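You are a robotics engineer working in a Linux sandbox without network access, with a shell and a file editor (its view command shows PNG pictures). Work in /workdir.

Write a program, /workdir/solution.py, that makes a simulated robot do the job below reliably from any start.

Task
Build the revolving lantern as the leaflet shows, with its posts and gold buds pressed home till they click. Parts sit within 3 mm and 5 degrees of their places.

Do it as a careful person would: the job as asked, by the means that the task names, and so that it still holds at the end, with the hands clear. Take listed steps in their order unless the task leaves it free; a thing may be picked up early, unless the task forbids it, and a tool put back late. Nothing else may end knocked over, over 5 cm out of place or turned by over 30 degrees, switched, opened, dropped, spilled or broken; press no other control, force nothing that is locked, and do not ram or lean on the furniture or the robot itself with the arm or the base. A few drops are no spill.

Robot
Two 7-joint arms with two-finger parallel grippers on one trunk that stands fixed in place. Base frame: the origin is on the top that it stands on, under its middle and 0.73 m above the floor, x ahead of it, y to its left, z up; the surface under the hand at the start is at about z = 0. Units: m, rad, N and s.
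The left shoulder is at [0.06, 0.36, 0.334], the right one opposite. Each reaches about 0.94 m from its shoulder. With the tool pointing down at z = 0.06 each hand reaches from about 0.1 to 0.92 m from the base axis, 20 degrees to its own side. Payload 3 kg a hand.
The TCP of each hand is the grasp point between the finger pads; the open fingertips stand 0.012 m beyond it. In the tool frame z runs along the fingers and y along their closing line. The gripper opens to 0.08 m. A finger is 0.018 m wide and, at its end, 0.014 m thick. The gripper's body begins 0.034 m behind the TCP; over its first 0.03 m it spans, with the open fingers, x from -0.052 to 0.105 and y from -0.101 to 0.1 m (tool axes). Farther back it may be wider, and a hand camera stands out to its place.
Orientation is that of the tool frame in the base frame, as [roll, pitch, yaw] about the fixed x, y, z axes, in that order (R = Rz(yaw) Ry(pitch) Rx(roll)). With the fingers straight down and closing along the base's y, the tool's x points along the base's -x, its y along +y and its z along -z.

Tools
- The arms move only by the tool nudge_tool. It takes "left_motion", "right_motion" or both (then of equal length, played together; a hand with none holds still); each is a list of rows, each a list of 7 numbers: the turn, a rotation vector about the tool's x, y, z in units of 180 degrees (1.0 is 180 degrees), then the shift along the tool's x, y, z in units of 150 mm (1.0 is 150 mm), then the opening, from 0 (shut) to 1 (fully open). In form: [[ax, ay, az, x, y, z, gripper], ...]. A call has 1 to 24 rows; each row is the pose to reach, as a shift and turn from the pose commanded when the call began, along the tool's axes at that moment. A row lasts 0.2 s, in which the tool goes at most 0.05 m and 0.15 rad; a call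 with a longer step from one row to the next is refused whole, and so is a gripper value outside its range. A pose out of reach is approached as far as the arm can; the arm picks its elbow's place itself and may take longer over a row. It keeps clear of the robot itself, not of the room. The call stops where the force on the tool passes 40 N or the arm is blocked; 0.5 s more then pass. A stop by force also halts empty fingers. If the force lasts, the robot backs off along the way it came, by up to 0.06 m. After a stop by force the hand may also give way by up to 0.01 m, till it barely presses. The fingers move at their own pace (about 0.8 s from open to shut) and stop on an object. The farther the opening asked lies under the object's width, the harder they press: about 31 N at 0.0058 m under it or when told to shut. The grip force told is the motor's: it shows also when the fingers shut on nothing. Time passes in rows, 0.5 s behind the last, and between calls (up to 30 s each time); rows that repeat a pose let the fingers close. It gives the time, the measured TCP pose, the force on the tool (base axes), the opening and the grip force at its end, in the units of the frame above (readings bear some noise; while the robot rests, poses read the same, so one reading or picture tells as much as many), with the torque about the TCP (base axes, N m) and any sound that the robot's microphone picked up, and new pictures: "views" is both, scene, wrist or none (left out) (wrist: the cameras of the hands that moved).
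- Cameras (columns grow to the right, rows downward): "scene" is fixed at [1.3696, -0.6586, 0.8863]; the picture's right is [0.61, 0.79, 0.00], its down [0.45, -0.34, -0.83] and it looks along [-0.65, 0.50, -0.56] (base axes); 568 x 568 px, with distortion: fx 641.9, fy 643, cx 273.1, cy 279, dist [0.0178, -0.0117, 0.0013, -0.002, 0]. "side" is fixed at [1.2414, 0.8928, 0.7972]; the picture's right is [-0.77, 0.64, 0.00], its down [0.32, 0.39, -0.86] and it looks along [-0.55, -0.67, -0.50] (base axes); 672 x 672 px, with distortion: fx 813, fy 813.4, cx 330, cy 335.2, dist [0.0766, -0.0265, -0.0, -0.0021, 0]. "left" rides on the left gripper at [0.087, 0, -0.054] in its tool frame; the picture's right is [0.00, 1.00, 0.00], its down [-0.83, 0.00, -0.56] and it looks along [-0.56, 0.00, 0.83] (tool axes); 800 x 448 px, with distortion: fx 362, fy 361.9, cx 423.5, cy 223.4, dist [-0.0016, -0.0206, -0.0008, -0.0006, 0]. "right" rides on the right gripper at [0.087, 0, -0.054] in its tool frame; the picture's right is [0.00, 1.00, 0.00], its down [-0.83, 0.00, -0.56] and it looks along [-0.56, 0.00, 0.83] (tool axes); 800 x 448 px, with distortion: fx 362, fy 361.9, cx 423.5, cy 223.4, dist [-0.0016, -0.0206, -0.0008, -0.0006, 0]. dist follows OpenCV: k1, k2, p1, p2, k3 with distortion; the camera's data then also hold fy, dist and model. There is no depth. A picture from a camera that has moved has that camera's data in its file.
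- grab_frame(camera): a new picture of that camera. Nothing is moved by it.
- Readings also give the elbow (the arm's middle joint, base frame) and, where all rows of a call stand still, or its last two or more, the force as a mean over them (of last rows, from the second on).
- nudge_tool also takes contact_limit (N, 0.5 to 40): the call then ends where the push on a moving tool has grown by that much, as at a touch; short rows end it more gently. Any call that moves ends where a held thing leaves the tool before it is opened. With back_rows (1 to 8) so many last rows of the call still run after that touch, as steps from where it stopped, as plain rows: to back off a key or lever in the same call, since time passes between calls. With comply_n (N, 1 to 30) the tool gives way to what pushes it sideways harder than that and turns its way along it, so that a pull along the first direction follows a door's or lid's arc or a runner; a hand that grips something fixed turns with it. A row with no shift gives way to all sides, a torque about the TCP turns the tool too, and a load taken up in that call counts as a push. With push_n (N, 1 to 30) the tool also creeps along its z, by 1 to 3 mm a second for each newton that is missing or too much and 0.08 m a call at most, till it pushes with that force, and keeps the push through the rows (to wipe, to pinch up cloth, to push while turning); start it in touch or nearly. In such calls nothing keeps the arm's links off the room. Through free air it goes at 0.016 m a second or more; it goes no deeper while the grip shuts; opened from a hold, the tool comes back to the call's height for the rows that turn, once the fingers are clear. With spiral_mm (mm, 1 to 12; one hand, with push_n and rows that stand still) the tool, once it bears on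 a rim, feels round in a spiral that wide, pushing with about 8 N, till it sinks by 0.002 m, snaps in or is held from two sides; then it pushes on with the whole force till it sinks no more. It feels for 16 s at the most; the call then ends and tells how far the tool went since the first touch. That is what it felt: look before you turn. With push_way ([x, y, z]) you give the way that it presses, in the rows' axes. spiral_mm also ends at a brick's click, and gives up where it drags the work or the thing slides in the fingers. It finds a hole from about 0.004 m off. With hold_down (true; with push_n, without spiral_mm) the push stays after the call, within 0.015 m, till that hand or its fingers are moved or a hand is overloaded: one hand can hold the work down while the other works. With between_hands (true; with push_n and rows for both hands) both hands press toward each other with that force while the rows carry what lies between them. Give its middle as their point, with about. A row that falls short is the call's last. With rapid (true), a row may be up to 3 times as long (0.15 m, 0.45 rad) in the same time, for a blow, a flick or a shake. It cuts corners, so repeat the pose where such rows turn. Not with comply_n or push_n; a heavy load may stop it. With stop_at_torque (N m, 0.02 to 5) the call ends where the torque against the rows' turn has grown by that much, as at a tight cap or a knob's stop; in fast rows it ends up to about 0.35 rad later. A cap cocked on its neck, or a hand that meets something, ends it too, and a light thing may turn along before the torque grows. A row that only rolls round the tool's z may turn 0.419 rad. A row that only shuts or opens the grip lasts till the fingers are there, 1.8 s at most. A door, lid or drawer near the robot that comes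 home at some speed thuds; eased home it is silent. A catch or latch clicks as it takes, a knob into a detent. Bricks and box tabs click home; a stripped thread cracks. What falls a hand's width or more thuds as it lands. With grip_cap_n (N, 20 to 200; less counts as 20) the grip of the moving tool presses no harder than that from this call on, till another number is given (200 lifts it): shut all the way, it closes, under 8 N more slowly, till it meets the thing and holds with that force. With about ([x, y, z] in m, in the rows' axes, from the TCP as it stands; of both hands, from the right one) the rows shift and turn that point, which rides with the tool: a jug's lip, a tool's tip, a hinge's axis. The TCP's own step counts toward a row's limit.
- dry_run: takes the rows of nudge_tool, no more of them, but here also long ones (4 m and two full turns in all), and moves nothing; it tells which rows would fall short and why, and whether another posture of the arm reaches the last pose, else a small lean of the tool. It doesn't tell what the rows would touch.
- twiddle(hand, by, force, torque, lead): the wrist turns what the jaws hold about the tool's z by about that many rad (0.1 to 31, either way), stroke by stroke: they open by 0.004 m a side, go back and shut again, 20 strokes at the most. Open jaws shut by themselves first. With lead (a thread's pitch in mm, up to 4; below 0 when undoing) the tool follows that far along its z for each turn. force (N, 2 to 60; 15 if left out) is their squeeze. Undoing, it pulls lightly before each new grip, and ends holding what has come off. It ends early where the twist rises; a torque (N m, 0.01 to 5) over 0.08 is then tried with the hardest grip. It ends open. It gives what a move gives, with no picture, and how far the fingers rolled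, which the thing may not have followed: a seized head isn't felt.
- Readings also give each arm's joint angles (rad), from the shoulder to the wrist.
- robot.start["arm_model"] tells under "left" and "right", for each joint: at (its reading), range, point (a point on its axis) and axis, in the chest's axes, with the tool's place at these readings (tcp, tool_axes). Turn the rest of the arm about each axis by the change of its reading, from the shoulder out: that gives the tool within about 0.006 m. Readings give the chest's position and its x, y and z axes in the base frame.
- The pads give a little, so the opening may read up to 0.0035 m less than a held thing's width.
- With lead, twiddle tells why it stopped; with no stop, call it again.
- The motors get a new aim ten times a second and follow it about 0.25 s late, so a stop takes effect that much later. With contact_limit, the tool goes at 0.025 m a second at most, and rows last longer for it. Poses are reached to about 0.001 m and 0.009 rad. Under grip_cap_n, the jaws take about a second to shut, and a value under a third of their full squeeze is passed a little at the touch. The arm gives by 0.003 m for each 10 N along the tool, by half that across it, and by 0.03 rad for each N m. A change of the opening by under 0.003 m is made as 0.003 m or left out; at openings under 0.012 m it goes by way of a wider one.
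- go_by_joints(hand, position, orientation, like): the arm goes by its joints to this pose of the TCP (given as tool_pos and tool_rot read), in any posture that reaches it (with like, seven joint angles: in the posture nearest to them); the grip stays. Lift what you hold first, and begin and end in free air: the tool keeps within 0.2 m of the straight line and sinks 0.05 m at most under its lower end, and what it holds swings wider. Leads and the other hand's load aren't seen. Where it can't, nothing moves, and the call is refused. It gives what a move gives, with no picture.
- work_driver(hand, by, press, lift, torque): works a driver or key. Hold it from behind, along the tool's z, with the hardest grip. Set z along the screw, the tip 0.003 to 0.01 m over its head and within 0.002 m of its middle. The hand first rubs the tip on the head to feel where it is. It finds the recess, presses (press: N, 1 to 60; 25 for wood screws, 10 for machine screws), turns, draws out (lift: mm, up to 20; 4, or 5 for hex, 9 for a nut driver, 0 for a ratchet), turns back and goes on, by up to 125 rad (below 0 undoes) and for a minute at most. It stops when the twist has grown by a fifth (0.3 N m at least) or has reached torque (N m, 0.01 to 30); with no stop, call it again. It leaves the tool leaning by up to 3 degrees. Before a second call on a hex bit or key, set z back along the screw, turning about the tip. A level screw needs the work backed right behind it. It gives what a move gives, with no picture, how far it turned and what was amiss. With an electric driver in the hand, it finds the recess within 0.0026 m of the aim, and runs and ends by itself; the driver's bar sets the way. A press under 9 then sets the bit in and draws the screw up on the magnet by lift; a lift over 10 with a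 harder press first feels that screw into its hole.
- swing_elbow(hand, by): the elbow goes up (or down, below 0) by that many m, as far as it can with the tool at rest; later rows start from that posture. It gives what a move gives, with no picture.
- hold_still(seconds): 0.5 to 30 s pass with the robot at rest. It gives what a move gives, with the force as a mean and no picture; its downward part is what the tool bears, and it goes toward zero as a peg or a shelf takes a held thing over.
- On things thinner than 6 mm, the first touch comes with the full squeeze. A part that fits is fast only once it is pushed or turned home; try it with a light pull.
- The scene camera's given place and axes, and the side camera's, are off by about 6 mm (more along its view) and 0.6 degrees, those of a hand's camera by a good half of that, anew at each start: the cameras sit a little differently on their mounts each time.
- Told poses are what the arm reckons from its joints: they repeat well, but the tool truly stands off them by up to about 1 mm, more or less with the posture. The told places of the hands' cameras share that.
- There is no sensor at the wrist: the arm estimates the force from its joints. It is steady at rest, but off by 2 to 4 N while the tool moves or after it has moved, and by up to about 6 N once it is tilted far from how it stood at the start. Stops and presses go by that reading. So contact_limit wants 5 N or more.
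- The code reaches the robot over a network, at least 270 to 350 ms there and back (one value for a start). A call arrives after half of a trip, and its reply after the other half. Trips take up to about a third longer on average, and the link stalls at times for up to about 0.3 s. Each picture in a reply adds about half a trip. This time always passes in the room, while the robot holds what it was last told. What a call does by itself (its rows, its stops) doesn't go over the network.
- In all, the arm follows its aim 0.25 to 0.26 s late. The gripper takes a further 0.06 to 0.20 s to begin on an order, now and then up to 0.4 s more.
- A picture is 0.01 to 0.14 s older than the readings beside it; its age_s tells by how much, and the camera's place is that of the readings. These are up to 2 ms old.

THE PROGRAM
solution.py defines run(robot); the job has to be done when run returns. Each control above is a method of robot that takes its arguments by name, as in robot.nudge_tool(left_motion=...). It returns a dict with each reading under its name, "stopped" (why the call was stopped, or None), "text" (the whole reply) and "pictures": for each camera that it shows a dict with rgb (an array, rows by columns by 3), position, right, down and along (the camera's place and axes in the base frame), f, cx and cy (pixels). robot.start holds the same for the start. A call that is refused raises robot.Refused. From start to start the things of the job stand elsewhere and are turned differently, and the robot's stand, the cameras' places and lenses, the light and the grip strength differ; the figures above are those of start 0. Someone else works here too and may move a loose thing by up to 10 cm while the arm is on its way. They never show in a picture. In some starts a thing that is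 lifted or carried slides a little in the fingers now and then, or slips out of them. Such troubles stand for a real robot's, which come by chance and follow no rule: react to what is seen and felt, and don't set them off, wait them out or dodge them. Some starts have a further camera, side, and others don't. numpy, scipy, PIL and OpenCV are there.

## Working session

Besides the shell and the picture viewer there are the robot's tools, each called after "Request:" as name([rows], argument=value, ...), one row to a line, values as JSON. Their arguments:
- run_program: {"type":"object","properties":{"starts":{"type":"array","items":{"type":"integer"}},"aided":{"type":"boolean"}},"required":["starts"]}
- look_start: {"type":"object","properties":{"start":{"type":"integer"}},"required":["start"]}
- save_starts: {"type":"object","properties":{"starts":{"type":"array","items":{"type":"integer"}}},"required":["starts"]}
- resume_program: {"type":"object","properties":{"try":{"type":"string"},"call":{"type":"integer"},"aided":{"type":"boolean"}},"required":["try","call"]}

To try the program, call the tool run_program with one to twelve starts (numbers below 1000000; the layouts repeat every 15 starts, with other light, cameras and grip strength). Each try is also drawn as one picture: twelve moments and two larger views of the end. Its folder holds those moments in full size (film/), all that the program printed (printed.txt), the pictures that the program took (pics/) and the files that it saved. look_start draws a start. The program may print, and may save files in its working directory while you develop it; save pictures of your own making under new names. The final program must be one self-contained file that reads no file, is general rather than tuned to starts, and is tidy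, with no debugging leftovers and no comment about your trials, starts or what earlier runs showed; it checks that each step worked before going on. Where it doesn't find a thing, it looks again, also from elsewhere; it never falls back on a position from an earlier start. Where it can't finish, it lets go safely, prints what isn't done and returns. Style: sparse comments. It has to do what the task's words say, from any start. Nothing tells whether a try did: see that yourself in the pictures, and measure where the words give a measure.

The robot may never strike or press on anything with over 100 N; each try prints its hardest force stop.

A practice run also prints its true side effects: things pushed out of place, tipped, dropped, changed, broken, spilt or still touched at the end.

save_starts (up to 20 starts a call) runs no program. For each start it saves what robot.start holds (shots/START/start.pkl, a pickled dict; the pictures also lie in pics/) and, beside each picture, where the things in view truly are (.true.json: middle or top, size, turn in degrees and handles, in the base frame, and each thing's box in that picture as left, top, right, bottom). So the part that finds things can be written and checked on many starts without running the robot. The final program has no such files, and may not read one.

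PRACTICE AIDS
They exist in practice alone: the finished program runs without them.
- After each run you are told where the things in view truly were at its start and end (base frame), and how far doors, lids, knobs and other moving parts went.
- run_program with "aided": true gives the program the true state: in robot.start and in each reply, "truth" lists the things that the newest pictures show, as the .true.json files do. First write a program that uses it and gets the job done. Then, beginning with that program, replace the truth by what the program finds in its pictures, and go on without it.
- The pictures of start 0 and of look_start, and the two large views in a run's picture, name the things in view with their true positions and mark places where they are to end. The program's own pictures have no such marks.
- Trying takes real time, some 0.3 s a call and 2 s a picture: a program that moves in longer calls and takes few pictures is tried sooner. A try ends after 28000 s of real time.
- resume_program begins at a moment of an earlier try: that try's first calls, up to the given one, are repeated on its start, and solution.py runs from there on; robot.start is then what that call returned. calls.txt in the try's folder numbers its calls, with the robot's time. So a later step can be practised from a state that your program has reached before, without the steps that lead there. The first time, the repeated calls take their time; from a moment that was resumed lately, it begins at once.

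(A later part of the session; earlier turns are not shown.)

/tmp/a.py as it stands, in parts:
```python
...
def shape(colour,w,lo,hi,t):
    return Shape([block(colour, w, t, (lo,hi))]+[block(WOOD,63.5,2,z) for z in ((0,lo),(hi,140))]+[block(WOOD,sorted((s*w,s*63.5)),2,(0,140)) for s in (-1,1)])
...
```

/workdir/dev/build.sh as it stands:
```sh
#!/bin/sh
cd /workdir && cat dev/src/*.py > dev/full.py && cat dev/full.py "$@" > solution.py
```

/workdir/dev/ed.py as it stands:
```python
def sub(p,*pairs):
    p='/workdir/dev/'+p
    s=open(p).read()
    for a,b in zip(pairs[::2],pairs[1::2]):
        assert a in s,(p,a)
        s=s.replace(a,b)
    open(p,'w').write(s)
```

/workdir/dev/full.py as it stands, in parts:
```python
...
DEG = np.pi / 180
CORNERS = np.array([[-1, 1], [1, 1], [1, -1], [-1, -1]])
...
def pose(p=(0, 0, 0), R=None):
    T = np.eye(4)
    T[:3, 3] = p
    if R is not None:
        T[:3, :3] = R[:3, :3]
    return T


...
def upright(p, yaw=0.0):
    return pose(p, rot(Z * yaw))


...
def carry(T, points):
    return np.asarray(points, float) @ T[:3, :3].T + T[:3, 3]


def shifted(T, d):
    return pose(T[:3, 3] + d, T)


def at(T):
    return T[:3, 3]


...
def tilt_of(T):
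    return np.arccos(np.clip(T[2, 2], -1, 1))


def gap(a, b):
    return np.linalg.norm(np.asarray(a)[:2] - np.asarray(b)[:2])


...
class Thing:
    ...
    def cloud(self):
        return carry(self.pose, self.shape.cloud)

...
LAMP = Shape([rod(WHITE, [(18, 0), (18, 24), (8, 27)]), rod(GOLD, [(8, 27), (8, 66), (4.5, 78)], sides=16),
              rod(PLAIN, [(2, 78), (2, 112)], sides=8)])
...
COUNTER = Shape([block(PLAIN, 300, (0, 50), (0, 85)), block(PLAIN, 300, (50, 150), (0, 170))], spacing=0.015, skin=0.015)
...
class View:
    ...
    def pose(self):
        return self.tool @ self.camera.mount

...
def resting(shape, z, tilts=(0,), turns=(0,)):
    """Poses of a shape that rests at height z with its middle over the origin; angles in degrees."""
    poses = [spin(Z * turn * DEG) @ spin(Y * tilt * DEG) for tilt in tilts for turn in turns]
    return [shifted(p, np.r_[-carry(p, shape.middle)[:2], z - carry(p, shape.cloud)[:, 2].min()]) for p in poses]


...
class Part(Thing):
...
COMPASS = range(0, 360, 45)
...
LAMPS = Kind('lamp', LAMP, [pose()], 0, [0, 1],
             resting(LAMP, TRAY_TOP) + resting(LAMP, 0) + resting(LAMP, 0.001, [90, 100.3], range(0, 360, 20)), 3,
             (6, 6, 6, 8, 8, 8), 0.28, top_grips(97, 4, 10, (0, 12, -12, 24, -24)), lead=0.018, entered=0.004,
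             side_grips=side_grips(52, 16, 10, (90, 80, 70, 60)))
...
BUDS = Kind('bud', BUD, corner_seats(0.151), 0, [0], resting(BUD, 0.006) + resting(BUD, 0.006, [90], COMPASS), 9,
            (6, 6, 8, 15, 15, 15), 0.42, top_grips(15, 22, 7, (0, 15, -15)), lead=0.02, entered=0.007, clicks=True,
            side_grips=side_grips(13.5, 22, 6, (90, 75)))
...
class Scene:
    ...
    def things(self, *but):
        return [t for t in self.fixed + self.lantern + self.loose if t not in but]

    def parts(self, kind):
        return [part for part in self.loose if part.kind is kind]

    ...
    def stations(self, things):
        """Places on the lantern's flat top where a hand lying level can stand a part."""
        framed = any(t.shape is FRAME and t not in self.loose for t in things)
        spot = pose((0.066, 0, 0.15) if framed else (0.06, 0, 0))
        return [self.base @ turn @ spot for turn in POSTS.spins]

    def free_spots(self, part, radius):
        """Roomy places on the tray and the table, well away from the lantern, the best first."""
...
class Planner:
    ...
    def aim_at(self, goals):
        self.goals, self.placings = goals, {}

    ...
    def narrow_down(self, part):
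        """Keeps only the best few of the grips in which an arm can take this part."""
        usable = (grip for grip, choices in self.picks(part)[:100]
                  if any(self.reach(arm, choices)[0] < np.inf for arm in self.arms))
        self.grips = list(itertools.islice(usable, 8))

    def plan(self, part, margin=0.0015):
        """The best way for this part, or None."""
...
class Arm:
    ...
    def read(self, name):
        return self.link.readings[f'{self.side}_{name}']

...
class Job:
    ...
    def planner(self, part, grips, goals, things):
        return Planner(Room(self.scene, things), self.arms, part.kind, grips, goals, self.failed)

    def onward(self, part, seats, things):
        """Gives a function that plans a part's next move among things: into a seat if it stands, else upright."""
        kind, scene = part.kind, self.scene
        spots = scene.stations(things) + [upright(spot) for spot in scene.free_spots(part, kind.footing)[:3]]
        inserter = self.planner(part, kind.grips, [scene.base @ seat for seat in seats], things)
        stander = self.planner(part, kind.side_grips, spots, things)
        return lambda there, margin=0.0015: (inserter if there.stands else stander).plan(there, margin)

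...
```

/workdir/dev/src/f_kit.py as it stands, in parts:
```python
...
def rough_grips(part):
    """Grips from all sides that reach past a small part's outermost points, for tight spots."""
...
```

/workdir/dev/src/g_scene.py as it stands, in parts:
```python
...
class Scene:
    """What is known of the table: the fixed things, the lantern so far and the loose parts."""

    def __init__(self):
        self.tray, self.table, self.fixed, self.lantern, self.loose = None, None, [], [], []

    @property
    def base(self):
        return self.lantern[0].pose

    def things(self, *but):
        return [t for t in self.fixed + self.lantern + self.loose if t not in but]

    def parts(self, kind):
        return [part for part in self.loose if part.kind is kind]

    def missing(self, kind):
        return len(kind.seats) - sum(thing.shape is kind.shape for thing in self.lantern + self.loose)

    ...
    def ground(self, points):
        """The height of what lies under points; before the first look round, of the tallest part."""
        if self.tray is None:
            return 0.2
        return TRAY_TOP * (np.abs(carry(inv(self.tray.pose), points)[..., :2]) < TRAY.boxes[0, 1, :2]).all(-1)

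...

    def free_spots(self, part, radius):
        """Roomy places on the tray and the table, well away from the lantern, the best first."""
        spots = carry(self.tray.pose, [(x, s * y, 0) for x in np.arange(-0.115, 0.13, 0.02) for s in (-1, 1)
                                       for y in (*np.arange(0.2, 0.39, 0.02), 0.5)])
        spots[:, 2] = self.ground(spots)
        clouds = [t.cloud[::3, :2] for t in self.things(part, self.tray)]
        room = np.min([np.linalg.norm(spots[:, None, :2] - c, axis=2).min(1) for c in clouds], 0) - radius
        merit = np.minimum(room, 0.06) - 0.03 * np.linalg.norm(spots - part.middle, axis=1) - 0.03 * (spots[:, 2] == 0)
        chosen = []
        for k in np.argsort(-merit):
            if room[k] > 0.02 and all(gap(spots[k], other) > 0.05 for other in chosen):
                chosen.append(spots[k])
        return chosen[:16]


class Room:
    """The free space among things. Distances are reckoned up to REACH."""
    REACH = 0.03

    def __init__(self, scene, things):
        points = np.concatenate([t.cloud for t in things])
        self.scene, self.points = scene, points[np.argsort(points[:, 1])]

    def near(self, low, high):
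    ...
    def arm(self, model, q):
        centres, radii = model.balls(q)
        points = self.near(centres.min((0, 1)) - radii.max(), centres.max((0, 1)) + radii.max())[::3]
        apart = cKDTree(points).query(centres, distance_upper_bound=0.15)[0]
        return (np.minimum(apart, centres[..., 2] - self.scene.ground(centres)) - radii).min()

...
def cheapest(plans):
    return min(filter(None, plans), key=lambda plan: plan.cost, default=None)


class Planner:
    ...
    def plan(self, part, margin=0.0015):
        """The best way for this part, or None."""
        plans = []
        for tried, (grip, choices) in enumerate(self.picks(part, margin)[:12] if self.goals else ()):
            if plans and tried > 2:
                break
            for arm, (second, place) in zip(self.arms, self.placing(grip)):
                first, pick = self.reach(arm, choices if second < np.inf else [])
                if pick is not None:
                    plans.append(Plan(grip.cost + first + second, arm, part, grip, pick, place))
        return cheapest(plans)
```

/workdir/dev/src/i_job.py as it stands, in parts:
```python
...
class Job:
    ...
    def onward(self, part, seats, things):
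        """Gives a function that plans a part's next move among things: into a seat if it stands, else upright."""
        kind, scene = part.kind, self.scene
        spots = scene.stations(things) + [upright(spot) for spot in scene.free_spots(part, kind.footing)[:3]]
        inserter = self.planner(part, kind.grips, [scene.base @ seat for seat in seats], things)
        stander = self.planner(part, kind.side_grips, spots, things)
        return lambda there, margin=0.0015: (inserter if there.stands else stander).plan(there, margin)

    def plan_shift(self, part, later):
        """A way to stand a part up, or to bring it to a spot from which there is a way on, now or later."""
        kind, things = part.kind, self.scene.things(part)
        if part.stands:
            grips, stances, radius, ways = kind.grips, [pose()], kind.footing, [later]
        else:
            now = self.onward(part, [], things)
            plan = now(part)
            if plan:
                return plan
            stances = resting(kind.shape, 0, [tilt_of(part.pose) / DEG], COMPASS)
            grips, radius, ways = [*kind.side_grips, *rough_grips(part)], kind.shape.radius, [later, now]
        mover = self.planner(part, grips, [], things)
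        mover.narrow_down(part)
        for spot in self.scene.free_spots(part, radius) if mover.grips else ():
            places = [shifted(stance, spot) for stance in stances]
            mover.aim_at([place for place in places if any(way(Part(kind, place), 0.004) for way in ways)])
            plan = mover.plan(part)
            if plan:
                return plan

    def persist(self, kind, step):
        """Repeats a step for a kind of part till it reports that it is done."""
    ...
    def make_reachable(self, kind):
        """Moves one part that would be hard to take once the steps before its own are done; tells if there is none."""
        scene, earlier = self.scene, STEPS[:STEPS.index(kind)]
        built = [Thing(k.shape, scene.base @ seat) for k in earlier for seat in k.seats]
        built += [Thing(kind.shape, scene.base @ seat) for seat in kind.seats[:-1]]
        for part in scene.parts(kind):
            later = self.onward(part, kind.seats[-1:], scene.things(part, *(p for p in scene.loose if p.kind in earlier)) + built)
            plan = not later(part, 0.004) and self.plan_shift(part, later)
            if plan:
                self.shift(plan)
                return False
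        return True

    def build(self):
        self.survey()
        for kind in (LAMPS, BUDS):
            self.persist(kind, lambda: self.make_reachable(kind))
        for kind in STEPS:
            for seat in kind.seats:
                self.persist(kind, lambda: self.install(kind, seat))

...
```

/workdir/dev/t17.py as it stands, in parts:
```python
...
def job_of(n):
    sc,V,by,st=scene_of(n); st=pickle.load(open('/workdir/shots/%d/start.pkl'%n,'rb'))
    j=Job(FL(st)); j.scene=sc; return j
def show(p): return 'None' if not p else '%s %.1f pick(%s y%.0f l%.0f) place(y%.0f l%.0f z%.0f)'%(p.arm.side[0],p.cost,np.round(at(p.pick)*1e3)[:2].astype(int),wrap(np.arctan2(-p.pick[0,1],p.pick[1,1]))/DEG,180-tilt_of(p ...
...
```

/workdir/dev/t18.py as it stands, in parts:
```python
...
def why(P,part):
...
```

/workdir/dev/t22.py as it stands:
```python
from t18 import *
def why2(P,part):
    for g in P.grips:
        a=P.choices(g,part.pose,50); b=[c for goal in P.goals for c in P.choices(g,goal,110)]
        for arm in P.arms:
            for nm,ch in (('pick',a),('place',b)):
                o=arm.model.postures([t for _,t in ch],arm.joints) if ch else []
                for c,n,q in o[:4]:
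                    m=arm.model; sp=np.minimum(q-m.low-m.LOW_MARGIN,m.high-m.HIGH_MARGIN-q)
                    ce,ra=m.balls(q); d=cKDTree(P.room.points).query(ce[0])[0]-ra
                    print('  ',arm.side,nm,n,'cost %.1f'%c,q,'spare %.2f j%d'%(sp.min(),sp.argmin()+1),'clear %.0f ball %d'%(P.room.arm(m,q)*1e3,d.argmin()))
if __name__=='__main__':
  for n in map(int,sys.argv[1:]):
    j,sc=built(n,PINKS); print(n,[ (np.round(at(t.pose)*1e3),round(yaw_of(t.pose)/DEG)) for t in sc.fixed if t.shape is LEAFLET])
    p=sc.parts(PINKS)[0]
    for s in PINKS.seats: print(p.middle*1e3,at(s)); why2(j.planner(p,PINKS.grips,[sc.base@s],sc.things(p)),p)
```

```bash
cd /workdir/dev && ./build.sh && cat > t24.py <<'E'
from t22 import *
for n in (4,3):
    j=job_of(n); sc=j.scene; p=sc.parts(LAMPS)[0]; things=sc.things(p)
    print(n,p.middle*1e3,p.pose[:3,2], [(np.round(at(t.pose)*1e3)) for t in sc.fixed if t.shape is COUNTER])
    spots = sc.stations(things) + [upright(spot) for spot in sc.free_spots(p, LAMPS.footing)[:3]]
    print([np.round(at(s)*1e3).tolist() for s in spots])
    P=j.planner(p,LAMPS.side_grips,spots,things)
    why(P,p)
    print(np.round(np.array(sc.free_spots(p,LAMP.radius))*1e3).tolist())
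E
python3 t24.py
```

```text
4 [ 504.81 -575.8    12.1 ] [-0.2  -0.96 -0.18] [array([ 475., -652.,   11.])]
[[535.0, -46.0, 39.0], [475.0, 14.0, 39.0], [415.0, -45.0, 39.0], [475.0, -106.0, 39.0], [582.0, 334.0, 12.0], [500.0, -546.0, 0.0], [560.0, -546.0, 0.0]]
grip lean 90 cost 0.1 picks 0 places 2 | l ik 0 clear -1000.0 inf | l ik 0 clear -1000.0 inf | r ik 0 clear -1000.0 inf | r ik 1 clear -14.0 inf
grip lean 90 cost 0.6 picks 0 places 2 | l ik 0 clear -1000.0 inf | l ik 0 clear -1000.0 inf | r ik 0 clear -1000.0 inf | r ik 1 clear -17.0 inf
grip lean 90 cost 0.6 picks 1 places 0 | l ik 0 clear -1000.0 inf | l ik 0 clear -1000.0 inf | r ik 1 clear 39.0 2.3 | r ik 0 clear -1000.0 inf
grip lean 90 cost 1.1 picks 1 places 0 | l ik 0 clear -1000.0 inf | l ik 0 clear -1000.0 inf | r ik 1 clear 43.0 2.3 | r ik 0 clear -1000.0 inf
grip lean 80 cost 0.6 picks 0 places 34 | l ik 0 clear -1000.0 inf | l ik 21 clear 45.0 3.8 | r ik 0 clear -1000.0 inf | r ik 19 clear 48.0 3.8
grip lean 80 cost 1.1 picks 0 places 34 | l ik 0 clear -1000.0 inf | l ik 21 clear 45.0 3.7 | r ik 0 clear -1000.0 inf | r ik 19 clear 49.0 3.6
grip lean 80 cost 1.1 picks 0 places 0 | l ik 0 clear -1000.0 inf | l ik 0 clear -1000.0 inf | r ik 0 clear -1000.0 inf | r ik 0 clear -1000.0 inf
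grip lean 80 cost 1.6 picks 0 places 0 | l ik 0 clear -1000.0 inf | l ik 0 clear -1000.0 inf | r ik 0 clear -1000.0 inf | r ik 0 clear -1000.0 inf
grip lean 70 cost 1.1 picks 0 places 68 | l ik 0 clear -1000.0 inf | l ik 53 clear 73.0 2.7 | r ik 0 clear -1000.0 inf | r ik 49 clear 81.0 2.6
grip lean 70 cost 1.6 picks 0 places 68 | l ik 0 clear -1000.0 inf | l ik 53 clear 74.0 2.7 | r ik 0 clear -1000.0 inf | r ik 50 clear 81.0 2.6
grip lean 70 cost 1.6 picks 0 places 0 | l ik 0 clear -1000.0 inf | l ik 0 clear -1000.0 inf | r ik 0 clear -1000.0 inf | r ik 0 clear -1000.0 inf
grip lean 70 cost 2.1 picks 0 places 0 | l ik 0 clear -1000.0 inf | l ik 0 clear -1000.0 inf | r ik 0 clear -1000.0 inf | r ik 0 clear -1000.0 inf
grip lean 60 cost 1.6 picks 0 places 81 | l ik 0 clear -1000.0 inf | l ik 66 clear 116.0 2.3 | r ik 0 clear -1000.0 inf | r ik 63 clear 128.0 2.2
grip lean 60 cost 2.1 picks 0 places 79 | l ik 0 clear -1000.0 inf | l ik 64 clear 118.0 2.3 | r ik 0 clear -1000.0 inf | r ik 62 clear 130.0 2.2
grip lean 60 cost 2.1 picks 0 places 7 | l ik 0 clear -1000.0 inf | l ik 0 clear -1000.0 inf | r ik 0 clear -1000.0 inf | r ik 4 clear 128.0 3.2
grip lean 60 cost 2.6 picks 0 places 7 | l ik 0 clear -1000.0 inf | l ik 0 clear -1000.0 inf | r ik 0 clear -1000.0 inf | r ik 4 clear 130.0 3.2
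[[500.0, -546.0, 0.0], [600.0, -546.0, 0.0], [602.0, 334.0, 12.0], [420.0, -546.0, 0.0], [360.0, -545.0, 0.0], [602.0, 454.0, 0.0], [542.0, 454.0, 0.0], [422.0, 454.0, 0.0], [482.0, 454.0, 0.0], [362.0, 455.0, 0.0]]
3 [ 402.11 -469.94   18.11] [-0.04 -1.    0.  ] [array([ 475., -550.,   11.])]
[[535.0, 55.0, 39.0], [475.0, 116.0, 39.0], [415.0, 56.0, 39.0], [475.0, -4.0, 39.0], [580.0, 436.0, 12.0], [400.0, -444.0, 0.0], [460.0, -444.0, 0.0]]
grip lean 90 cost 0.1 picks 0 places 3 | l ik 0 clear -1000.0 inf | l ik 1 clear 12.0 inf | r ik 0 clear -1000.0 inf | r ik 0 clear -1000.0 inf
grip lean 90 cost 0.6 picks 0 places 3 | l ik 0 clear -1000.0 inf | l ik 1 clear 11.0 inf | r ik 0 clear -1000.0 inf | r ik 0 clear -1000.0 inf
grip lean 90 cost 0.6 picks 3 places 0 | l ik 0 clear -1000.0 inf | l ik 0 clear -1000.0 inf | r ik 8 clear 37.0 1.3 | r ik 0 clear -1000.0 inf
grip lean 90 cost 1.1 picks 3 places 0 | l ik 0 clear -1000.0 inf | l ik 0 clear -1000.0 inf | r ik 7 clear 38.0 1.3 | r ik 0 clear -1000.0 inf
grip lean 80 cost 0.6 picks 0 places 32 | l ik 0 clear -1000.0 inf | l ik 25 clear 70.0 3.3 | r ik 0 clear -1000.0 inf | r ik 7 clear 28.0 inf
grip lean 80 cost 1.1 picks 0 places 31 | l ik 0 clear -1000.0 inf | l ik 23 clear 71.0 3.2 | r ik 0 clear -1000.0 inf | r ik 6 clear 26.0 inf
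grip lean 80 cost 1.1 picks 1 places 0 | l ik 0 clear -1000.0 inf | l ik 0 clear -1000.0 inf | r ik 1 clear 55.0 1.6 | r ik 0 clear -1000.0 inf
grip lean 80 cost 1.6 picks 3 places 0 | l ik 0 clear -1000.0 inf | l ik 0 clear -1000.0 inf | r ik 5 clear 55.0 1.6 | r ik 0 clear -1000.0 inf
grip lean 70 cost 1.1 picks 0 places 62 | l ik 0 clear -1000.0 inf | l ik 55 clear 100.0 2.6 | r ik 0 clear -1000.0 inf | r ik 30 clear 72.0 3.0
grip lean 70 cost 1.6 picks 0 places 62 | l ik 0 clear -1000.0 inf | l ik 55 clear 101.0 2.6 | r ik 0 clear -1000.0 inf | r ik 29 clear 64.0 2.9
grip lean 70 cost 1.6 picks 0 places 0 | l ik 0 clear -1000.0 inf | l ik 0 clear -1000.0 inf | r ik 0 clear -1000.0 inf | r ik 0 clear -1000.0 inf
grip lean 70 cost 2.1 picks 0 places 0 | l ik 0 clear -1000.0 inf | l ik 0 clear -1000.0 inf | r ik 0 clear -1000.0 inf | r ik 0 clear -1000.0 inf
grip lean 60 cost 1.6 picks 0 places 75 | l ik 0 clear -1000.0 inf | l ik 69 clear 129.0 2.2 | r ik 0 clear -1000.0 inf | r ik 40 clear 117.0 2.4
grip lean 60 cost 2.1 picks 0 places 75 | l ik 0 clear -1000.0 inf | l ik 69 clear 130.0 2.2 | r ik 0 clear -1000.0 inf | r ik 40 clear 118.0 2.4
grip lean 60 cost 2.1 picks 0 places 6 | l ik 0 clear -1000.0 inf | l ik 5 clear 129.0 3.9 | r ik 0 clear -1000.0 inf | r ik 3 clear 53.0 3.1
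grip lean 60 cost 2.6 picks 0 places 6 | l ik 0 clear -1000.0 inf | l ik 5 clear 130.0 3.5 | r ik 0 clear -1000.0 inf | r ik 3 clear 54.0 3.1
[[500.0, -444.0, 0.0], [600.0, -444.0, 0.0], [400.0, -444.0, 0.0], [600.0, 556.0, 0.0], [600.0, 436.0, 12.0], [540.0, 556.0, 0.0], [420.0, 556.0, 0.0], [480.0, 556.0, 0.0], [360.0, 556.0, 0.0]]
```

```bash
cd /workdir/dev && cat > t24.py <<'E'
from t22 import *
n=4
j=job_of(n); sc=j.scene; p=sc.parts(LAMPS)[0]; things=sc.things(p)
now=j.onward(p,[],things)
stances = resting(LAMP, 0, [tilt_of(p.pose) / DEG], COMPASS)
mover=j.planner(p,LAMPS.side_grips,[],things); mover.narrow_down(p); print(len(mover.grips))
for spot in sc.free_spots(p,LAMP.radius)[:5]:
    for st in stances:
        pl=shifted(st,spot); w=now(Part(LAMPS,pl),.004); mover.aim_at([pl])
        print(np.round(spot*1e3),np.round(pl[:3,2],1),show(w),'|',show(mover.plan(p)))
E
python3 t24.py
```

```text
2
[ 500. -546.    0.] [ 1.   0.  -0.2] None | None
[ 500. -546.    0.] [ 0.7  0.7 -0.2] None | None
[ 500. -546.    0.] [ 0.   1.  -0.2] None | None
[ 500. -546.    0.] [-0.7  0.7 -0.2] None | r 5.0 pick([ 505 -573] y-102 l10) place(y135 l10 z16)
[ 500. -546.    0.] [-1.   0.  -0.2] None | None
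[ 500. -546.    0.] [-0.7 -0.7 -0.2] None | r 7.3 pick([ 505 -573] y-102 l10) place(y-135 l10 z16)
[ 500. -546.    0.] [-0.  -1.  -0.2] None | r 4.2 pick([ 505 -573] y-102 l10) place(y-90 l10 z16)
[ 500. -546.    0.] [ 0.7 -0.7 -0.2] None | r 6.2 pick([ 505 -573] y-102 l10) place(y-45 l10 z16)
[ 600. -546.    0.] [ 1.   0.  -0.2] None | None
[ 600. -546.    0.] [ 0.7  0.7 -0.2] None | None
[ 600. -546.    0.] [ 0.   1.  -0.2] None | None
[ 600. -546.    0.] [-0.7  0.7 -0.2] None | None
[ 600. -546.    0.] [-1.   0.  -0.2] None | None
[ 600. -546.    0.] [-0.7 -0.7 -0.2] None | None
[ 600. -546.    0.] [-0.  -1.  -0.2] None | r 4.9 pick([ 505 -573] y-102 l10) place(y-90 l10 z19)
[ 600. -546.    0.] [ 0.7 -0.7 -0.2] None | None
[602. 334.  12.] [ 1.   0.  -0.2] l 6.4 pick([599 334] y-180 l20) place(y90 l80 z65) | None
[602. 334.  12.] [ 0.7  0.7 -0.2] l 6.5 pick([600 332] y-135 l20) place(y90 l80 z65) | None
[602. 334.  12.] [ 0.   1.  -0.2] l 7.5 pick([602 332] y-90 l20) place(y60 l80 z65) | None
[602. 334.  12.] [-0.7  0.7 -0.2] l 6.7 pick([603 332] y-45 l20) place(y90 l80 z65) | None
[602. 334.  12.] [-1.   0.  -0.2] l 7.9 pick([603 334] y0 l20) place(y60 l80 z65) | None
[602. 334.  12.] [-0.7 -0.7 -0.2] l 6.9 pick([603 336] y45 l20) place(y90 l80 z65) | None
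[602. 334.  12.] [-0.  -1.  -0.2] None | None
[602. 334.  12.] [ 0.7 -0.7 -0.2] None | None
[ 420. -546.    0.] [ 1.   0.  -0.2] None | None
[ 420. -546.    0.] [ 0.7  0.7 -0.2] None | r 4.5 pick([ 505 -573] y-102 l10) place(y45 l10 z16)
[ 420. -546.    0.] [ 0.   1.  -0.2] None | r 6.2 pick([ 505 -573] y-102 l10) place(y90 l10 z19)
[ 420. -546.    0.] [-0.7  0.7 -0.2] None | r 4.4 pick([ 505 -573] y-102 l10) place(y135 l10 z16)
[ 420. -546.    0.] [-1.   0.  -0.2] None | None
[ 420. -546.    0.] [-0.7 -0.7 -0.2] None | r 5.9 pick([ 505 -573] y-102 l10) place(y-135 l10 z16)
[ 420. -546.    0.] [-0.  -1.  -0.2] None | r 4.0 pick([ 505 -573] y-102 l10) place(y-90 l10 z16)
[ 420. -546.    0.] [ 0.7 -0.7 -0.2] None | None
[ 360. -545.    0.] [ 1.   0.  -0.2] None | r 9.1 pick([ 505 -573] y-102 l10) place(y0 l10 z16)
[ 360. -545.    0.] [ 0.7  0.7 -0.2] None | r 4.4 pick([ 505 -573] y-102 l10) place(y45 l10 z16)
[ 360. -545.    0.] [ 0.   1.  -0.2] None | r 6.3 pick([ 505 -573] y-102 l10) place(y90 l10 z19)
[ 360. -545.    0.] [-0.7  0.7 -0.2] None | r 4.4 pick([ 505 -573] y-102 l10) place(y135 l10 z16)
[ 360. -545.    0.] [-1.   0.  -0.2] None | None
[ 360. -545.    0.] [-0.7 -0.7 -0.2] None | r 5.9 pick([ 505 -573] y-102 l10) place(y-135 l10 z16)
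[ 360. -545.    0.] [-0.  -1.  -0.2] None | r 4.2 pick([ 505 -573] y-102 l10) place(y-90 l10 z16)
[ 360. -545.    0.] [ 0.7 -0.7 -0.2] None | r 5.9 pick([ 505 -573] y-102 l10) place(y-45 l10 z16)
```

```bash
cd /workdir/dev && cat src/e_search.py | sed -n 1,105p; cat t15.py | head -30; cat ed.py
```

```text
# ---------------------------------------------------------------- searching

CELL = 0.004


def cover(view, things):
    """For each pixel, the height in cm of the tallest known thing that shows there; fingers count as 255."""
    patches = [(255, carry(view.tool, box_corners(b[None] + [[0], [0.002]]))) for b in view.fingers]
    for thing in (*things, *view.blockers):
        for solid in thing.shape.solids:
            corners = carry(thing.pose, solid.rings.reshape(-1, 3))
            patches.append((max(int(corners[:, 2].max() * 100) + 1, 0), corners))
    heights, seen = np.zeros(view.camera.size[::-1], np.uint8), view.pose
    for height, corners in sorted(patches, key=lambda patch: patch[0]):
        if ((corners - at(seen)) @ seen[:3, 2]).min() > 0.005:
            cv2.fillConvexPoly(heights, cv2.convexHull(view.project(corners).astype(np.int32)), height)
    return cv2.dilate(heights, np.ones((5, 5), np.uint8))


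class Chart:
    """Maps of how much each place looks like a colour, over the views that have it clear of known things."""

    def __init__(self, views, known, low, high, table=(-np.inf, np.inf)):
        self.views, self.covers, self.maps = views, [cover(view, known) for view in views], {}
        self.table, self.lines = table, [np.arange(a, b, CELL) for a, b in zip(low, high)]
        self.grid = np.stack(np.meshgrid(*self.lines, [0.0]), -1)[:, :, 0]

    def map(self, colour, z):
        """The sum of likenesses and the number of views at each place."""
        key = colour, round(z / CELL)
        if key not in self.maps:
            points = self.grid + Z * key[1] * CELL
            total, count = self.maps[key] = np.zeros((2, *points.shape[:2]), np.float32)
            for view, heights in zip(self.views, self.covers):
                uv = view.project(points).astype(np.float32)
                clear = cv2.remap(heights, uv, None, cv2.INTER_NEAREST, borderValue=255) < max(z * 100, 0.5)
                if z < 0.03:
                    eye = at(view.pose)
                    behind = (eye + (points - eye) * eye[2] / (eye[2] - z))[..., :2]
                    clear &= ((behind > self.table[0]) & (behind < self.table[1])).all(-1)
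                total[clear] += likeness(view.sample(uv)[clear], colour)
                count += clear
        return self.maps[key]

    def match(self, solids, stance):
        """How well solids in this stance stand out from their surroundings at each place."""
        layers = {}
        for solid in solids:
            corners = carry(stance, solid.rings.reshape(-1, 3))
            low, high = corners[:, 2].min(), corners[:, 2].max()
            top = max((low + high) / 2, high - 0.012)
            for z in np.arange(top, low - 1e-6, -0.05) if solid.colour == MAROON else [top]:
                layers.setdefault((solid.colour, round(z, 3)), []).append(corners[:, :2])
        scores = []
        for (colour, z), plans in layers.items():
            half = int(np.abs(np.concatenate(plans)).max() / CELL) + 5
            inside = np.zeros((2 * half + 1, 2 * half + 1), np.uint8)
            for plan in plans:
                cv2.fillConvexPoly(inside, cv2.convexHull(((plan / CELL + half) * 16).astype(np.int32)), 1, shift=4)
            if colour == GREEN:
                inside -= cv2.erode(inside, np.ones((3, 3), np.uint8))
            ring = cv2.dilate(inside, np.ones((7, 7), np.uint8)) - inside
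            total, count = self.map(colour, z)
            wide = cv2.morphologyEx(total / (count + 0.01), cv2.MORPH_OPEN, np.ones_like(inside))
            (inner, seen), (outer, seen_round) = (
                [cv2.filter2D(m, -1, mask / mask.sum()) for m in (total - wide * count, count)]
                for mask in (inside, ring))
            scores.append(np.clip(inner / (seen + 0.3) - outer / (seen_round + 0.01), 0, 1))
        return np.prod(scores, 0) ** (1 / len(scores))

    def peaks(self, solids, stances, count):
        """The likeliest places, each as its stances with the best first."""
        scores = np.array([self.match(solids, stance) for stance in stances])
        best = scores.max(0)
        rows, columns = np.nonzero((best == ndimage.maximum_filter(best, 9)) & (best > 0.02))
        for k in np.argsort(-best[rows, columns])[:count]:
            around = tuple(slice(max(i - 3, 0), i + 4) for i in (rows[k], columns[k]))
            local = scores[(slice(None), *around)].reshape(len(stances), -1)
            places = self.grid[around].reshape(-1, 3)[local.argmax(1)]
            yield [shifted(stances[s], places[s]) for s in np.argsort(-local.max(1))]


def best_views(thing, views, count):
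    """The views that show most of a thing, and largest."""
    points = thing.cloud[::len(thing.shape.cloud) // 20]
    merit = np.array([view.shows(points).mean() / np.linalg.norm(at(view.pose) - thing.middle) for view in views])
    return [views[k] for k in np.argsort(-merit)[:count] if merit[k] > 0]


def identify(guesses, views, known, spread):
    """Fits each guess at one thing; gives the best of them and its support."""
    views, results = best_views(guesses[0], views, 10), []
    for guess in guesses:
        move, share = fit([guess], views, known, spread, reaches=(14, 7, 4, 2.5))
        results.append((share, guess.moved(move)))
    share, thing = max(results, key=lambda result: result[0])
    return thing, share


def resting(shape, z, tilts=(0,), turns=(0,)):
    """Poses of a shape that rests at height z with its middle over the origin; angles in degrees."""
    poses = [spin(Z * turn * DEG) @ spin(Y * tilt * DEG) for tilt in tilts for turn in turns]
    return [shifted(p, np.r_[-carry(p, shape.middle)[:2], z - carry(p, shape.cloud)[:, 2].min()]) for p in poses]
from off import *
def scene_of(n,skip=()):
    cal,loose,fixed,base,table=pickle.load(open('/tmp/scene%d.pkl'%n,'rb'))
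    st,cams,V,by=survey(n)
    for s,(m,t) in cal.items(): cams[s].mount,cams[s].tray=m,t
    sc=Scene(); sc.table=table; sc.lantern=[Thing(BASE,base)]
    sc.fixed=[Thing([TRAY,LEAFLET,COUNTER,POST_RACK,SCREEN_RACK][k],p) for k,p in fixed]; sc.tray=sc.fixed[0]
    sc.loose=[Part(STEPS[k],p) for k,p in loose if STEPS[k] not in skip]
    return sc,V,by,st
if __name__=='__main__':
  kind={'lamp':LAMPS,'bud':BUDS}[sys.argv[1]]
  for n in map(int,sys.argv[2:]):
    sc,V,by,st=scene_of(n,(LAMPS,BUDS)); T=true_things(n,by)
    marks=[kind.shape.solids[k] for k in kind.marks]
    print(n,'true',[np.round(t.middle*1e3) for t in T if t.shape is kind.shape])
    for poses in Chart(V,sc.things(sc.tray),*sc.bounds(),sc.table).peaks(marks,kind.stances,len(kind.seats)+6):
        thing,share=identify([Thing(kind.shape,p) for p in poses[:kind.tries]],V,sc.things(),kind.spread)
        t=min(T,key=lambda t:gap(thing.middle,t.middle))
        print('   ',np.round(Thing(kind.shape,poses[0]).middle*1e3),np.round(thing.middle*1e3),'tilt %.0f bottom %.1f share %.2f'%(tilt_of(thing.pose)/DEG,thing.bottom*1e3,share),t.name,round(gap(thing.middle,t.middle)*1e3))
def sub(p,*pairs):
    p='/workdir/dev/'+p
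    s=open(p).read()
    for a,b in zip(pairs[::2],pairs[1::2]):
        assert a in s,(p,a)
        s=s.replace(a,b)
    open(p,'w').write(s)
```

```bash
cd /workdir/dev && cp -r src src_pre18 && cat > /tmp/e.py <<'E'
from ed import sub
s=open('/workdir/dev/src/g_scene.py').read()
a=s.index('    def free_spots'); b=s.index('class Room')
s=s[:a]+'''    def free_places(self, part, stances):
        """Roomy places on the tray and the table for a part in these stances, the best first."""
        grid = carry(self.tray.pose, list(itertools.product(np.arange(-0.125, 0.2, 0.02), np.arange(-0.52, 0.53, 0.02), [0])))
        grid[:, 2] = self.ground(grid)
        others = cKDTree(np.concatenate([t.cloud[:, :2] for t in self.things(part, self.tray)]))
        merits = []
        for stance in stances:
            points = grid[:, None] + carry(stance, part.shape.cloud[::len(part.shape.cloud) // 40])
            room = others.query(points[..., :2], distance_upper_bound=0.06)[0].min(1)
            for edge in np.c_[CORNERS * 0.012, np.zeros(4)]:
                on_table = ((points + edge)[..., :2] > self.table[0]) & ((points + edge)[..., :2] < self.table[1])
                room[~(on_table.all(2) & (self.ground(points + edge) == grid[:, 2:])).all(1)] = 0
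            crowding = np.maximum(0.2 - np.linalg.norm(grid - at(self.base), axis=1), 0)
            merit = np.minimum(room, 0.06) - 0.03 * (np.linalg.norm(grid - part.middle, axis=1) + (grid[:, 2] == 0)) - 0.3 * crowding
            chosen = []
            for k in np.argsort(-merit):
                if room[k] > 0.018 and all(gap(grid[k], other) > 0.05 for other in chosen):
                    chosen.append(grid[k])
                    merits.append((merit[k], shifted(stance, grid[k])))
        return [place for _, place in sorted(merits, key=lambda m: -m[0])]


'''+s[b:]
open('/workdir/dev/src/g_scene.py','w').write(s)
sub('src/i_job.py','''        spots = scene.stations(things) + [upright(spot) for spot in scene.free_spots(part, kind.footing)[:3]]
''','''        free = scene.free_places(part, [pose()])
        spots = scene.stations(things) + [p for arm in self.arms for p in [p for p in free if arm.sign * at(p - scene.base)[1] > 0][:4]]
''','''grips, stances, radius, ways = kind.grips, [pose()], kind.footing, [later]''','''grips, stances, ways = kind.grips, [pose()], [later]''',
'''grips, radius, ways = [*kind.side_grips, *rough_grips(part)], kind.shape.radius, [later, now]''','''grips, ways = [*kind.side_grips, *rough_grips(part)], [later, now]''',
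'''        for spot in self.scene.free_spots(part, radius) if mover.grips else ():
            places = [shifted(stance, spot) for stance in stances]
            mover.aim_at([place for place in places if any(way(Part(kind, place), 0.004) for way in ways)])
            plan = mover.plan(part)
            if plan:
                return plan
''','''        plans = []
        for place in self.scene.free_places(part, stances) if mover.grips else ():
            mover.aim_at([place])
            plan = mover.plan(part)
            then = plan and next(filter(None, (way(Part(kind, place), 0.004) for way in ways)), None)
            if then:
                plan.cost += then.cost
                plans.append(plan)
            if len(plans) == 4:
                break
        return cheapest(plans)
''')
sub('src/f_kit.py','''    @property
    def footing(self):
        return np.linalg.norm(self.shape.cloud[:, :2], axis=1).max()

''','')
E
PYTHONPATH=. python3 /tmp/e.py && ./build.sh && python3 t17.py 4 3
```

```text
== layout 4
  shift lamp r 13.3 pick([ 505 -573] y-102 l10) place(y135 l10 z28) [410.  76.  34.]
  shift bud l 13.8 pick([477  73] y-110 l15) place(y-38 l15 z31) [577. 314.  23.]
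  shift bud r 15.1 pick([650 -87] y0 l0) place(y-178 l0 z14) [ 660. -136.   13.]
  shift lamp r 12.0 pick([373 113] y135 l20) place(y0 l20 z16) [ 495. -526.   22.]
  shift lamp r 7.7 pick([ 547 -526] y-180 l20) place(y-60 l80 z53) [671.  14.  -0.]
  ins lamp r 3.0 pick([671  14] y45 l0) place(y90 l0 z136)
  ins bud l 6.0 pick([587 225] y86 l0) place(y105 l90 z204)
  ins bud l 5.7 pick([590 314] y-180 l0) place(y60 l90 z204)
  ins bud r 8.4 pick([ 671 -147] y135 l23) place(y-90 l75 z205)
  shift bud l 6.7 pick([421 143] y-147 l15) place(y90 l75 z204) [475.  20. 189.]
  ins bud r 4.8 pick([475  20] y90 l0) place(y90 l0 z205)
  t 76.5
== layout 3
  shift lamp r 10.3 pick([ 402 -466] y-92 l0) place(y-45 l0 z22) [ 491. -405.   18.]
  shift bud l 10.8 pick([596 105] y-10 l0) place(y-134 l0 z26) [601. 425.  23.]
  shift bud l 10.2 pick([550 223] y-154 l0) place(y-135 l0 z27) [561. 386.  23.]
  shift lamp r 7.0 pick([ 529 -441] y135 l18) place(y-75 l80 z53) [670.  56.  -0.]
  ins lamp l 2.7 pick([670  56] y-60 l0) place(y-90 l0 z136)
  ins bud l 5.8 pick([551 377] y45 l0) place(y105 l90 z204)
  ins bud l 5.5 pick([591 435] y-45 l0) place(y75 l90 z204)
  ins bud l 8.9 pick([603 340] y-19 l15) place(y-105 l75 z205)
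  ins bud l 5.5 pick([593 266] y41 l0) place(y-105 l90 z204)
  t 43.5
```

```bash
cd /workdir/dev && cat > /tmp/e.py <<'E'
from ed import sub
sub('src/g_scene.py','''            for edge in np.c_[CORNERS * 0.012, np.zeros(4)]:
                on_table = ((points + edge)[..., :2] > self.table[0]) & ((points + edge)[..., :2] < self.table[1])
                room[~(on_table.all(2) & (self.ground(points + edge) == grid[:, 2:])).all(1)] = 0
''','''            room *= ((points[..., :2] > self.table[0] + 0.06) & (points[..., :2] < self.table[1] - 0.06)).all((1, 2))
            for edge in np.c_[CORNERS * 0.012, np.zeros(4)]:
                room *= (self.ground(points + edge) == grid[:, 2:]).all(1)
''')
sub('src/i_job.py','''            plan = not later(part, 0.004) and self.plan_shift(part, later)
''','''            ready = (part.stands or kind is BUDS) and later(part, 0.004)
            plan = not ready and self.plan_shift(part, later)
''')
E
PYTHONPATH=. python3 /tmp/e.py && ./build.sh && (python3 t17.py 4 > /tmp/a4 & python3 t17.py 3; wait; cat /tmp/a4); python3 -c "
from t17 import *
for n in (3,4,6): print(job_of(n).scene.table)"
```

```text
== layout 3
  shift lamp r 10.3 pick([ 402 -466] y-92 l0) place(y-45 l0 z22) [ 491. -405.   18.]
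  shift lamp r 7.4 pick([ 530 -442] y135 l25) place(y-30 l70 z93) [535.  55.  39.]
  shift bud l 11.6 pick([601 104] y-10 l0) place(y-134 l0 z26) [601. 425.  23.]
  shift bud l 10.2 pick([550 223] y-154 l0) place(y-135 l0 z27) [561. 386.  23.]
  ins lamp l 3.6 pick([535  55] y-45 l0) place(y-90 l0 z136)
  ins bud l 5.8 pick([551 377] y45 l0) place(y105 l90 z204)
  ins bud l 5.5 pick([591 435] y-45 l0) place(y75 l90 z204)
  ins bud l 8.9 pick([603 340] y-19 l15) place(y-105 l75 z205)
  ins bud l 5.5 pick([593 266] y41 l0) place(y-105 l90 z204)
  t 44.1
== layout 4
  shift lamp r 13.3 pick([ 505 -573] y-102 l10) place(y135 l10 z28) [410.  76.  34.]
  shift lamp l 7.6 pick([373 113] y-45 l20) place(y90 l80 z65) [592. 334.  12.]
  shift bud l 14.3 pick([477  73] y-110 l15) place(y-173 l15 z28) [562. 285.  23.]
  shift bud r 15.9 pick([648 -87] y-180 l15) place(y-43 l15 z17) [ 630. -491.   13.]
  ins lamp l 2.5 pick([592 334] y-15 l0) place(y-90 l0 z136)
  ins bud r 5.8 pick([ 630 -505] y90 l8) place(y105 l90 z204)
  ins bud l 5.7 pick([587 225] y86 l0) place(y60 l90 z204)
  shift bud l 6.7 pick([421 143] y-147 l15) place(y90 l75 z204) [475.  20. 189.]
  ins bud r 5.0 pick([475  20] y90 l0) place(y90 l0 z205)
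  shift bud l 6.8 pick([552 275] y45 l0) place(y90 l90 z203) [475.  20. 189.]
  ins bud r 4.8 pick([475  20] y90 l0) place(y90 l0 z205)
  t 44.2
[[ 0.14 -0.61]
 [ 0.7   0.63]]
[[ 0.14 -0.71]
 [ 0.71  0.53]]
[[ 0.14 -0.55]
 [ 0.71  0.68]]/workdir/dev/full.py:958: RuntimeWarning: invalid value encountered in multiply
  room *= ((points[..., :2] > self.table[0] + 0.06) & (points[..., :2] < self.table[1] - 0.06)).all((1, 2))
/workdir/dev/full.py:960: RuntimeWarning: invalid value encountered in multiply
  room *= (self.ground(points + edge) == grid[:, 2:]).all(1)
/workdir/dev/full.py:958: RuntimeWarning: invalid value encountered in multiply
  room *= ((points[..., :2] > self.table[0] + 0.06) & (points[..., :2] < self.table[1] - 0.06)).all((1, 2))
/workdir/dev/full.py:960: RuntimeWarning: invalid value encountered in multiply
  room *= (self.ground(points + edge) == grid[:, 2:]).all(1)
```

```bash
cd /workdir/dev && cat > /tmp/e.py <<'E'
from ed import sub
sub('src/g_scene.py','''distance_upper_bound=0.06)[0].min(1)
''','''distance_upper_bound=0.06)[0].min(1, initial=0.06)
''','''merit = np.minimum(room, 0.06) - 0.03''','''merit = room - 0.03''')
sub('src/i_job.py','''        for kind in (LAMPS, BUDS):
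            self.persist(kind, lambda: self.make_reachable(kind))
''','''        for kind in (LAMPS, BUDS):
            with suppress(Trouble):
                self.persist(kind, lambda: self.make_reachable(kind))
''')
E
PYTHONPATH=. python3 /tmp/e.py && ./build.sh && (python3 t17.py 0 1 2 5 6 7 8 > /tmp/a4 & python3 t17.py 9 10 11 12 13 14; wait; cat /tmp/a4) | cut -c1-100
```

```text
== layout 9
  shift bud l 11.0 pick([590 106] y10 l0) place(y4 l0 z27) [581. 396.  23.]
  shift bud l 12.7 pick([660 -70] y-10 l15) place(y-43 l15 z30) [561. 274.  23.]
  ins lamp r 2.7 pick([ 603 -182] y45 l0) place(y90 l0 z137)
  ins bud l 5.6 pick([571 386] y45 l0) place(y105 l90 z205)
  ins bud l 5.9 pick([629 468] y91 l0) place(y75 l90 z205)
  ins bud l 6.7 pick([550 285] y-45 l15) place(y-90 l75 z206)
  ins bud l 7.5 pick([620 316] y-18 l15) place(y-90 l75 z206)
  t 24.5
== layout 10
  shift bud l 11.3 pick([506 191] y160 l0) place(y47 l0 z27) [580. 225.  23.]
  shift bud l 11.8 pick([674 134] y-160 l0) place(y87 l0 z25) [576. 335.  27.]
  ins lamp r 2.6 pick([ 588 -109] y75 l0) place(y90 l0 z136)
  ins bud l 5.6 pick([504 261] y-91 l0) place(y105 l90 z204)
  ins bud l 5.8 pick([465 312] y-61 l0) place(y-120 l90 z204)
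  ins bud l 9.0 pick([590 235] y-135 l15) place(y-105 l75 z205)
  ins bud l 6.4 pick([591 335] y-180 l18) place(y-105 l90 z204)
  t 29.8
== layout 11
  shift bud l 13.9 pick([657 383] y-180 l0) place(y-27 l0 z27) [600. 406.  23.]
  shift bud l 10.7 pick([605  15] y-40 l0) place(y-45 l0 z29) [561. 244.  23.]
  ins lamp l 4.6 pick([355  -6] y-150 l12) place(y-90 l12 z136)
  ins bud l 5.7 pick([552 254] y-45 l0) place(y105 l90 z204)
  ins bud l 5.8 pick([475 265] y-91 l0) place(y-120 l90 z204)
  ins bud l 11.6 pick([621 304] y-92 l15) place(y-105 l75 z205)
  shift bud l 8.4 pick([609 396] y-45 l0) place(y-90 l90 z203) [475. 121. 189.]
  ins bud l 4.7 pick([475 121] y-90 l0) place(y-90 l0 z205)
  t 29.7
== layout 12
  shift bud l 12.5 pick([611   1] y-120 l0) place(y-157 l0 z30) [520. 306.  23.]
  shift bud l 11.6 pick([681 158] y81 l0) place(y-45 l0 z27) [561. 205.  23.]
  ins lamp r 2.9 pick([599 -75] y90 l0) place(y90 l0 z137)
  ins bud l 6.3 pick([530 297] y-45 l0) place(y-75 l90 z204)
  ins bud l 6.9 pick([606 280] y-49 l0) place(y75 l90 z204)
  ins bud l 9.3 pick([551 216] y-45 l15) place(y-105 l75 z206)
  ins bud l 7.0 pick([611 415] y-117 l0) place(y-105 l90 z204)
  t 38.7
== layout 13
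  shift bud l 14.7 pick([293 306] y-10 l30) place(y52 l30 z31) [410. 450.  23.]
  shift bud l 12.1 pick([613 -47] y-92 l0) place(y-90 l0 z29) [470. 430.  23.]
  shift bud l 10.9 pick([617 208] y-180 l0) place(y-158 l0 z29) [561. 244.  23.]
  ins lamp r 2.6 pick([ 599 -119] y75 l0) place(y90 l0 z137)
  ins bud l 5.6 pick([447 354] y54 l0) place(y105 l90 z204)
  ins bud l 5.5 pick([470 416] y90 l0) place(y75 l90 z204)
  ins bud l 8.5 pick([550 254] y-45 l10) place(y-105 l75 z206)
  ins bud l 5.3 pick([410 436] y90 l0) place(y-105 l90 z204)
  t 58.5
== layout 14
  shift bud l 7.2 pick([659  30] y-180 l0) place(y-150 l0 z27) [551. 155.  12.]
  shift bud l 14.7 pick([650 180] y177 l0) place(y-90 l0 z29) [611. 180.  23.]
  ins lamp r 2.3 pick([ 611 -361] y30 l0) place(y90 l0 z136)
  ins bud l 3.5 pick([551 155] y-105 l0) place(y-90 l0 z205)
  ins bud l 6.4 pick([590 279] y-67 l0) place(y-135 l90 z204)
  shift bud l 8.0 pick([611 193] y-90 l0) place(y90 l90 z203) [475.  21. 189.]
  ins bud r 5.0 pick([475  21] y90 l0) place(y90 l0 z205)
  shift bud l 8.4 pick([625 107] y-140 l15) place(y90 l75 z204) [475.  21. 189.]
  ins bud r 4.9 pick([475  21] y90 l0) place(y90 l0 z205)
  t 32.3
== layout 0
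  shift bud l 10.3 pick([473  82] y-90 l0) place(y-89 l0 z26) [416. 195.  23.]
  shift bud l 10.6 pick([424 111] y16 l0) place(y-180 l0 z27) [366. 115.  23.]
  shift bud l 14.7 pick([651 221] y0 l0) place(y-30 l0 z30) [611. 180.  23.]
  ins lamp r 4.7 pick([ 438 -207] y90 l12) place(y90 l12 z137)
  ins bud l 5.7 pick([429 195] y-180 l0) place(y105 l90 z204)
  ins bud l 5.9 pick([508 153] y165 l0) place(y60 l90 z204)
  shift bud l 7.4 pick([351 115] y-180 l15) place(y-90 l75 z205) [476.  21. 190.]
  ins bud r 5.2 pick([476  21] y90 l0) place(y90 l0 z206)
  shift bud l 8.2 pick([611 194] y-90 l0) place(y90 l90 z203) [476.  21. 190.]
  ins bud r 5.1 pick([476  21] y90 l0) place(y90 l0 z206)
  t 34.5
== layout 1
  shift bud l 10.7 pick([597 108] y0 l0) place(y14 l0 z26) [591. 380.  23.]
  shift bud l 19.1 pick([329 274] y0 l15) place(y-18 l15 z32) [601. 466.  23.]
  ins lamp r 2.8 pick([613 -76] y0 l0) place(y90 l0 z137)
  ins bud l 6.0 pick([591 394] y-90 l0) place(y105 l90 z204)
  ins bud l 5.9 pick([573 302] y-63 l0) place(y-120 l90 z204)
  ins bud l 9.2 pick([529 452] y50 l15) place(y-105 l75 z206)
  ins bud l 6.9 pick([592 456] y45 l0) place(y-105 l90 z204)
  t 24.1
== layout 2
  shift bud l 15.0 pick([538  89] y0 l15) place(y-74 l15 z28) [605. 235.  23.]
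  shift bud l 11.1 pick([353 -34] y-160 l0) place(y-72 l0 z27) [605. 335.  23.]
  shift bud l 11.7 pick([ 631 -112] y-103 l0) place(y-180 l0 z27) [365.  95.  23.]
  ins lamp l 3.7 pick([ 374 -166] y-90 l0) place(y-90 l0 z137)
  ins bud l 5.7 pick([592 235] y0 l0) place(y105 l90 z204)
  ins bud l 5.5 pick([592 335] y0 l0) place(y60 l90 z204)
  shift bud l 6.8 pick([459  79] y-85 l15) place(y90 l75 z205) [475.  21. 190.]
  ins bud r 5.1 pick([475  21] y90 l0) place(y90 l0 z206)
  shift bud l 7.4 pick([350  95] y-180 l15) place(y-90 l75 z205) [475.  21. 190.]
  ins bud r 4.9 pick([475  21] y90 l0) place(y90 l0 z206)
  t 35.1
== layout 5
  shift bud l 10.4 pick([357  97] y-3 l0) place(y-45 l0 z27) [421. 225.  23.]
  shift bud l 13.3 pick([661 195] y170 l15) place(y44 l15 z28) [601. 365.  23.]
  ins lamp r 2.5 pick([ 551 -108] y75 l0) place(y90 l0 z137)
  ins bud l 5.9 pick([592 375] y-45 l0) place(y105 l90 z204)
  ins bud l 5.8 pick([412 235] y-45 l0) place(y75 l90 z204)
  ins bud l 10.8 pick([588 466] y22 l15) place(y-105 l75 z206)
  shift bud l 9.3 pick([670 321] y-58 l7) place(y-90 l90 z203) [475. 121. 190.]
  ins bud l 4.9 pick([475 121] y-90 l0) place(y-90 l0 z206)
  t 30.5
== layout 6
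  shift bud l 12.6 pick([519 236] y150 l15) place(y-113 l15 z30) [581. 375.  23.]
  shift bud l 12.5 pick([345 199] y-170 l0) place(y-38 l0 z27) [580. 476.  23.]
  shift bud l 12.3 pick([598 295] y20 l15) place(y115 l15 z18) [620. 595.  11.]
  ins lamp l 2.6 pick([568 247] y-105 l0) place(y-90 l0 z137)
  ins bud l 5.5 pick([514 304] y-111 l0) place(y105 l90 z204)
  ins bud l 5.2 pick([572 385] y-45 l0) place(y75 l90 z204)
  ins bud l 7.3 pick([631 606] y-135 l15) place(y-90 l75 z206)
  ins bud l 6.2 pick([589 467] y135 l6) place(y-105 l90 z204)
  t 41.7
== layout 7
  shift bud l 11.3 pick([599  50] y-10 l0) place(y-134 l0 z26) [601. 224.  23.]
  ins lamp r 2.9 pick([614 -76] y-15 l0) place(y90 l0 z137)
  ins bud l 5.8 pick([465 179] y154 l0) place(y105 l90 z204)
  ins bud l 5.7 pick([591 234] y-45 l0) place(y60 l90 z204)
  shift bud l 7.1 pick([601 148] y-1 l0) place(y90 l90 z203) [475.  21. 190.]
  ins bud r 5.2 pick([475  21] y90 l0) place(y90 l0 z206)
  ins bud l 7.4 pick([688 214] y28 l15) place(y-120 l75 z206)
  t 24.8
== layout 8
  shift bud l 9.7 pick([497 118] y150 l0) place(y45 l0 z27) [541. 165.  23.]
  shift bud l 9.2 pick([444 128] y176 l0) place(y-90 l0 z27) [430. 139.  23.]
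  shift bud l 11.2 pick([345 138] y-180 l0) place(y-19 l0 z27) [601. 325.  23.]
  shift bud l 12.7 pick([659  10] y-180 l0) place(y-101 l0 z26) [457. 194.  28.]
  ins lamp r 2.4 pick([ 616 -206] y0 l0) place(y90 l0 z137)
  ins bud l 5.6 pick([430 153] y-90 l0) place(y105 l90 z204)
  ins bud l 5.5 pick([531 155] y45 l0) place(y60 l90 z204)
  shift bud l 7.0 pick([592 315] y45 l0) place(y90 l90 z203) [475.  20. 190.]
  ins bud r 5.2 pick([475  20] y90 l0) place(y90 l0 z206)
  shift bud l 7.3 pick([471 194] y-180 l23) place(y90 l90 z203) [475.  20. 190.]
  ins bud r 5.0 pick([475  20] y90 l0) place(y90 l0 z206)
  t 50.5
```

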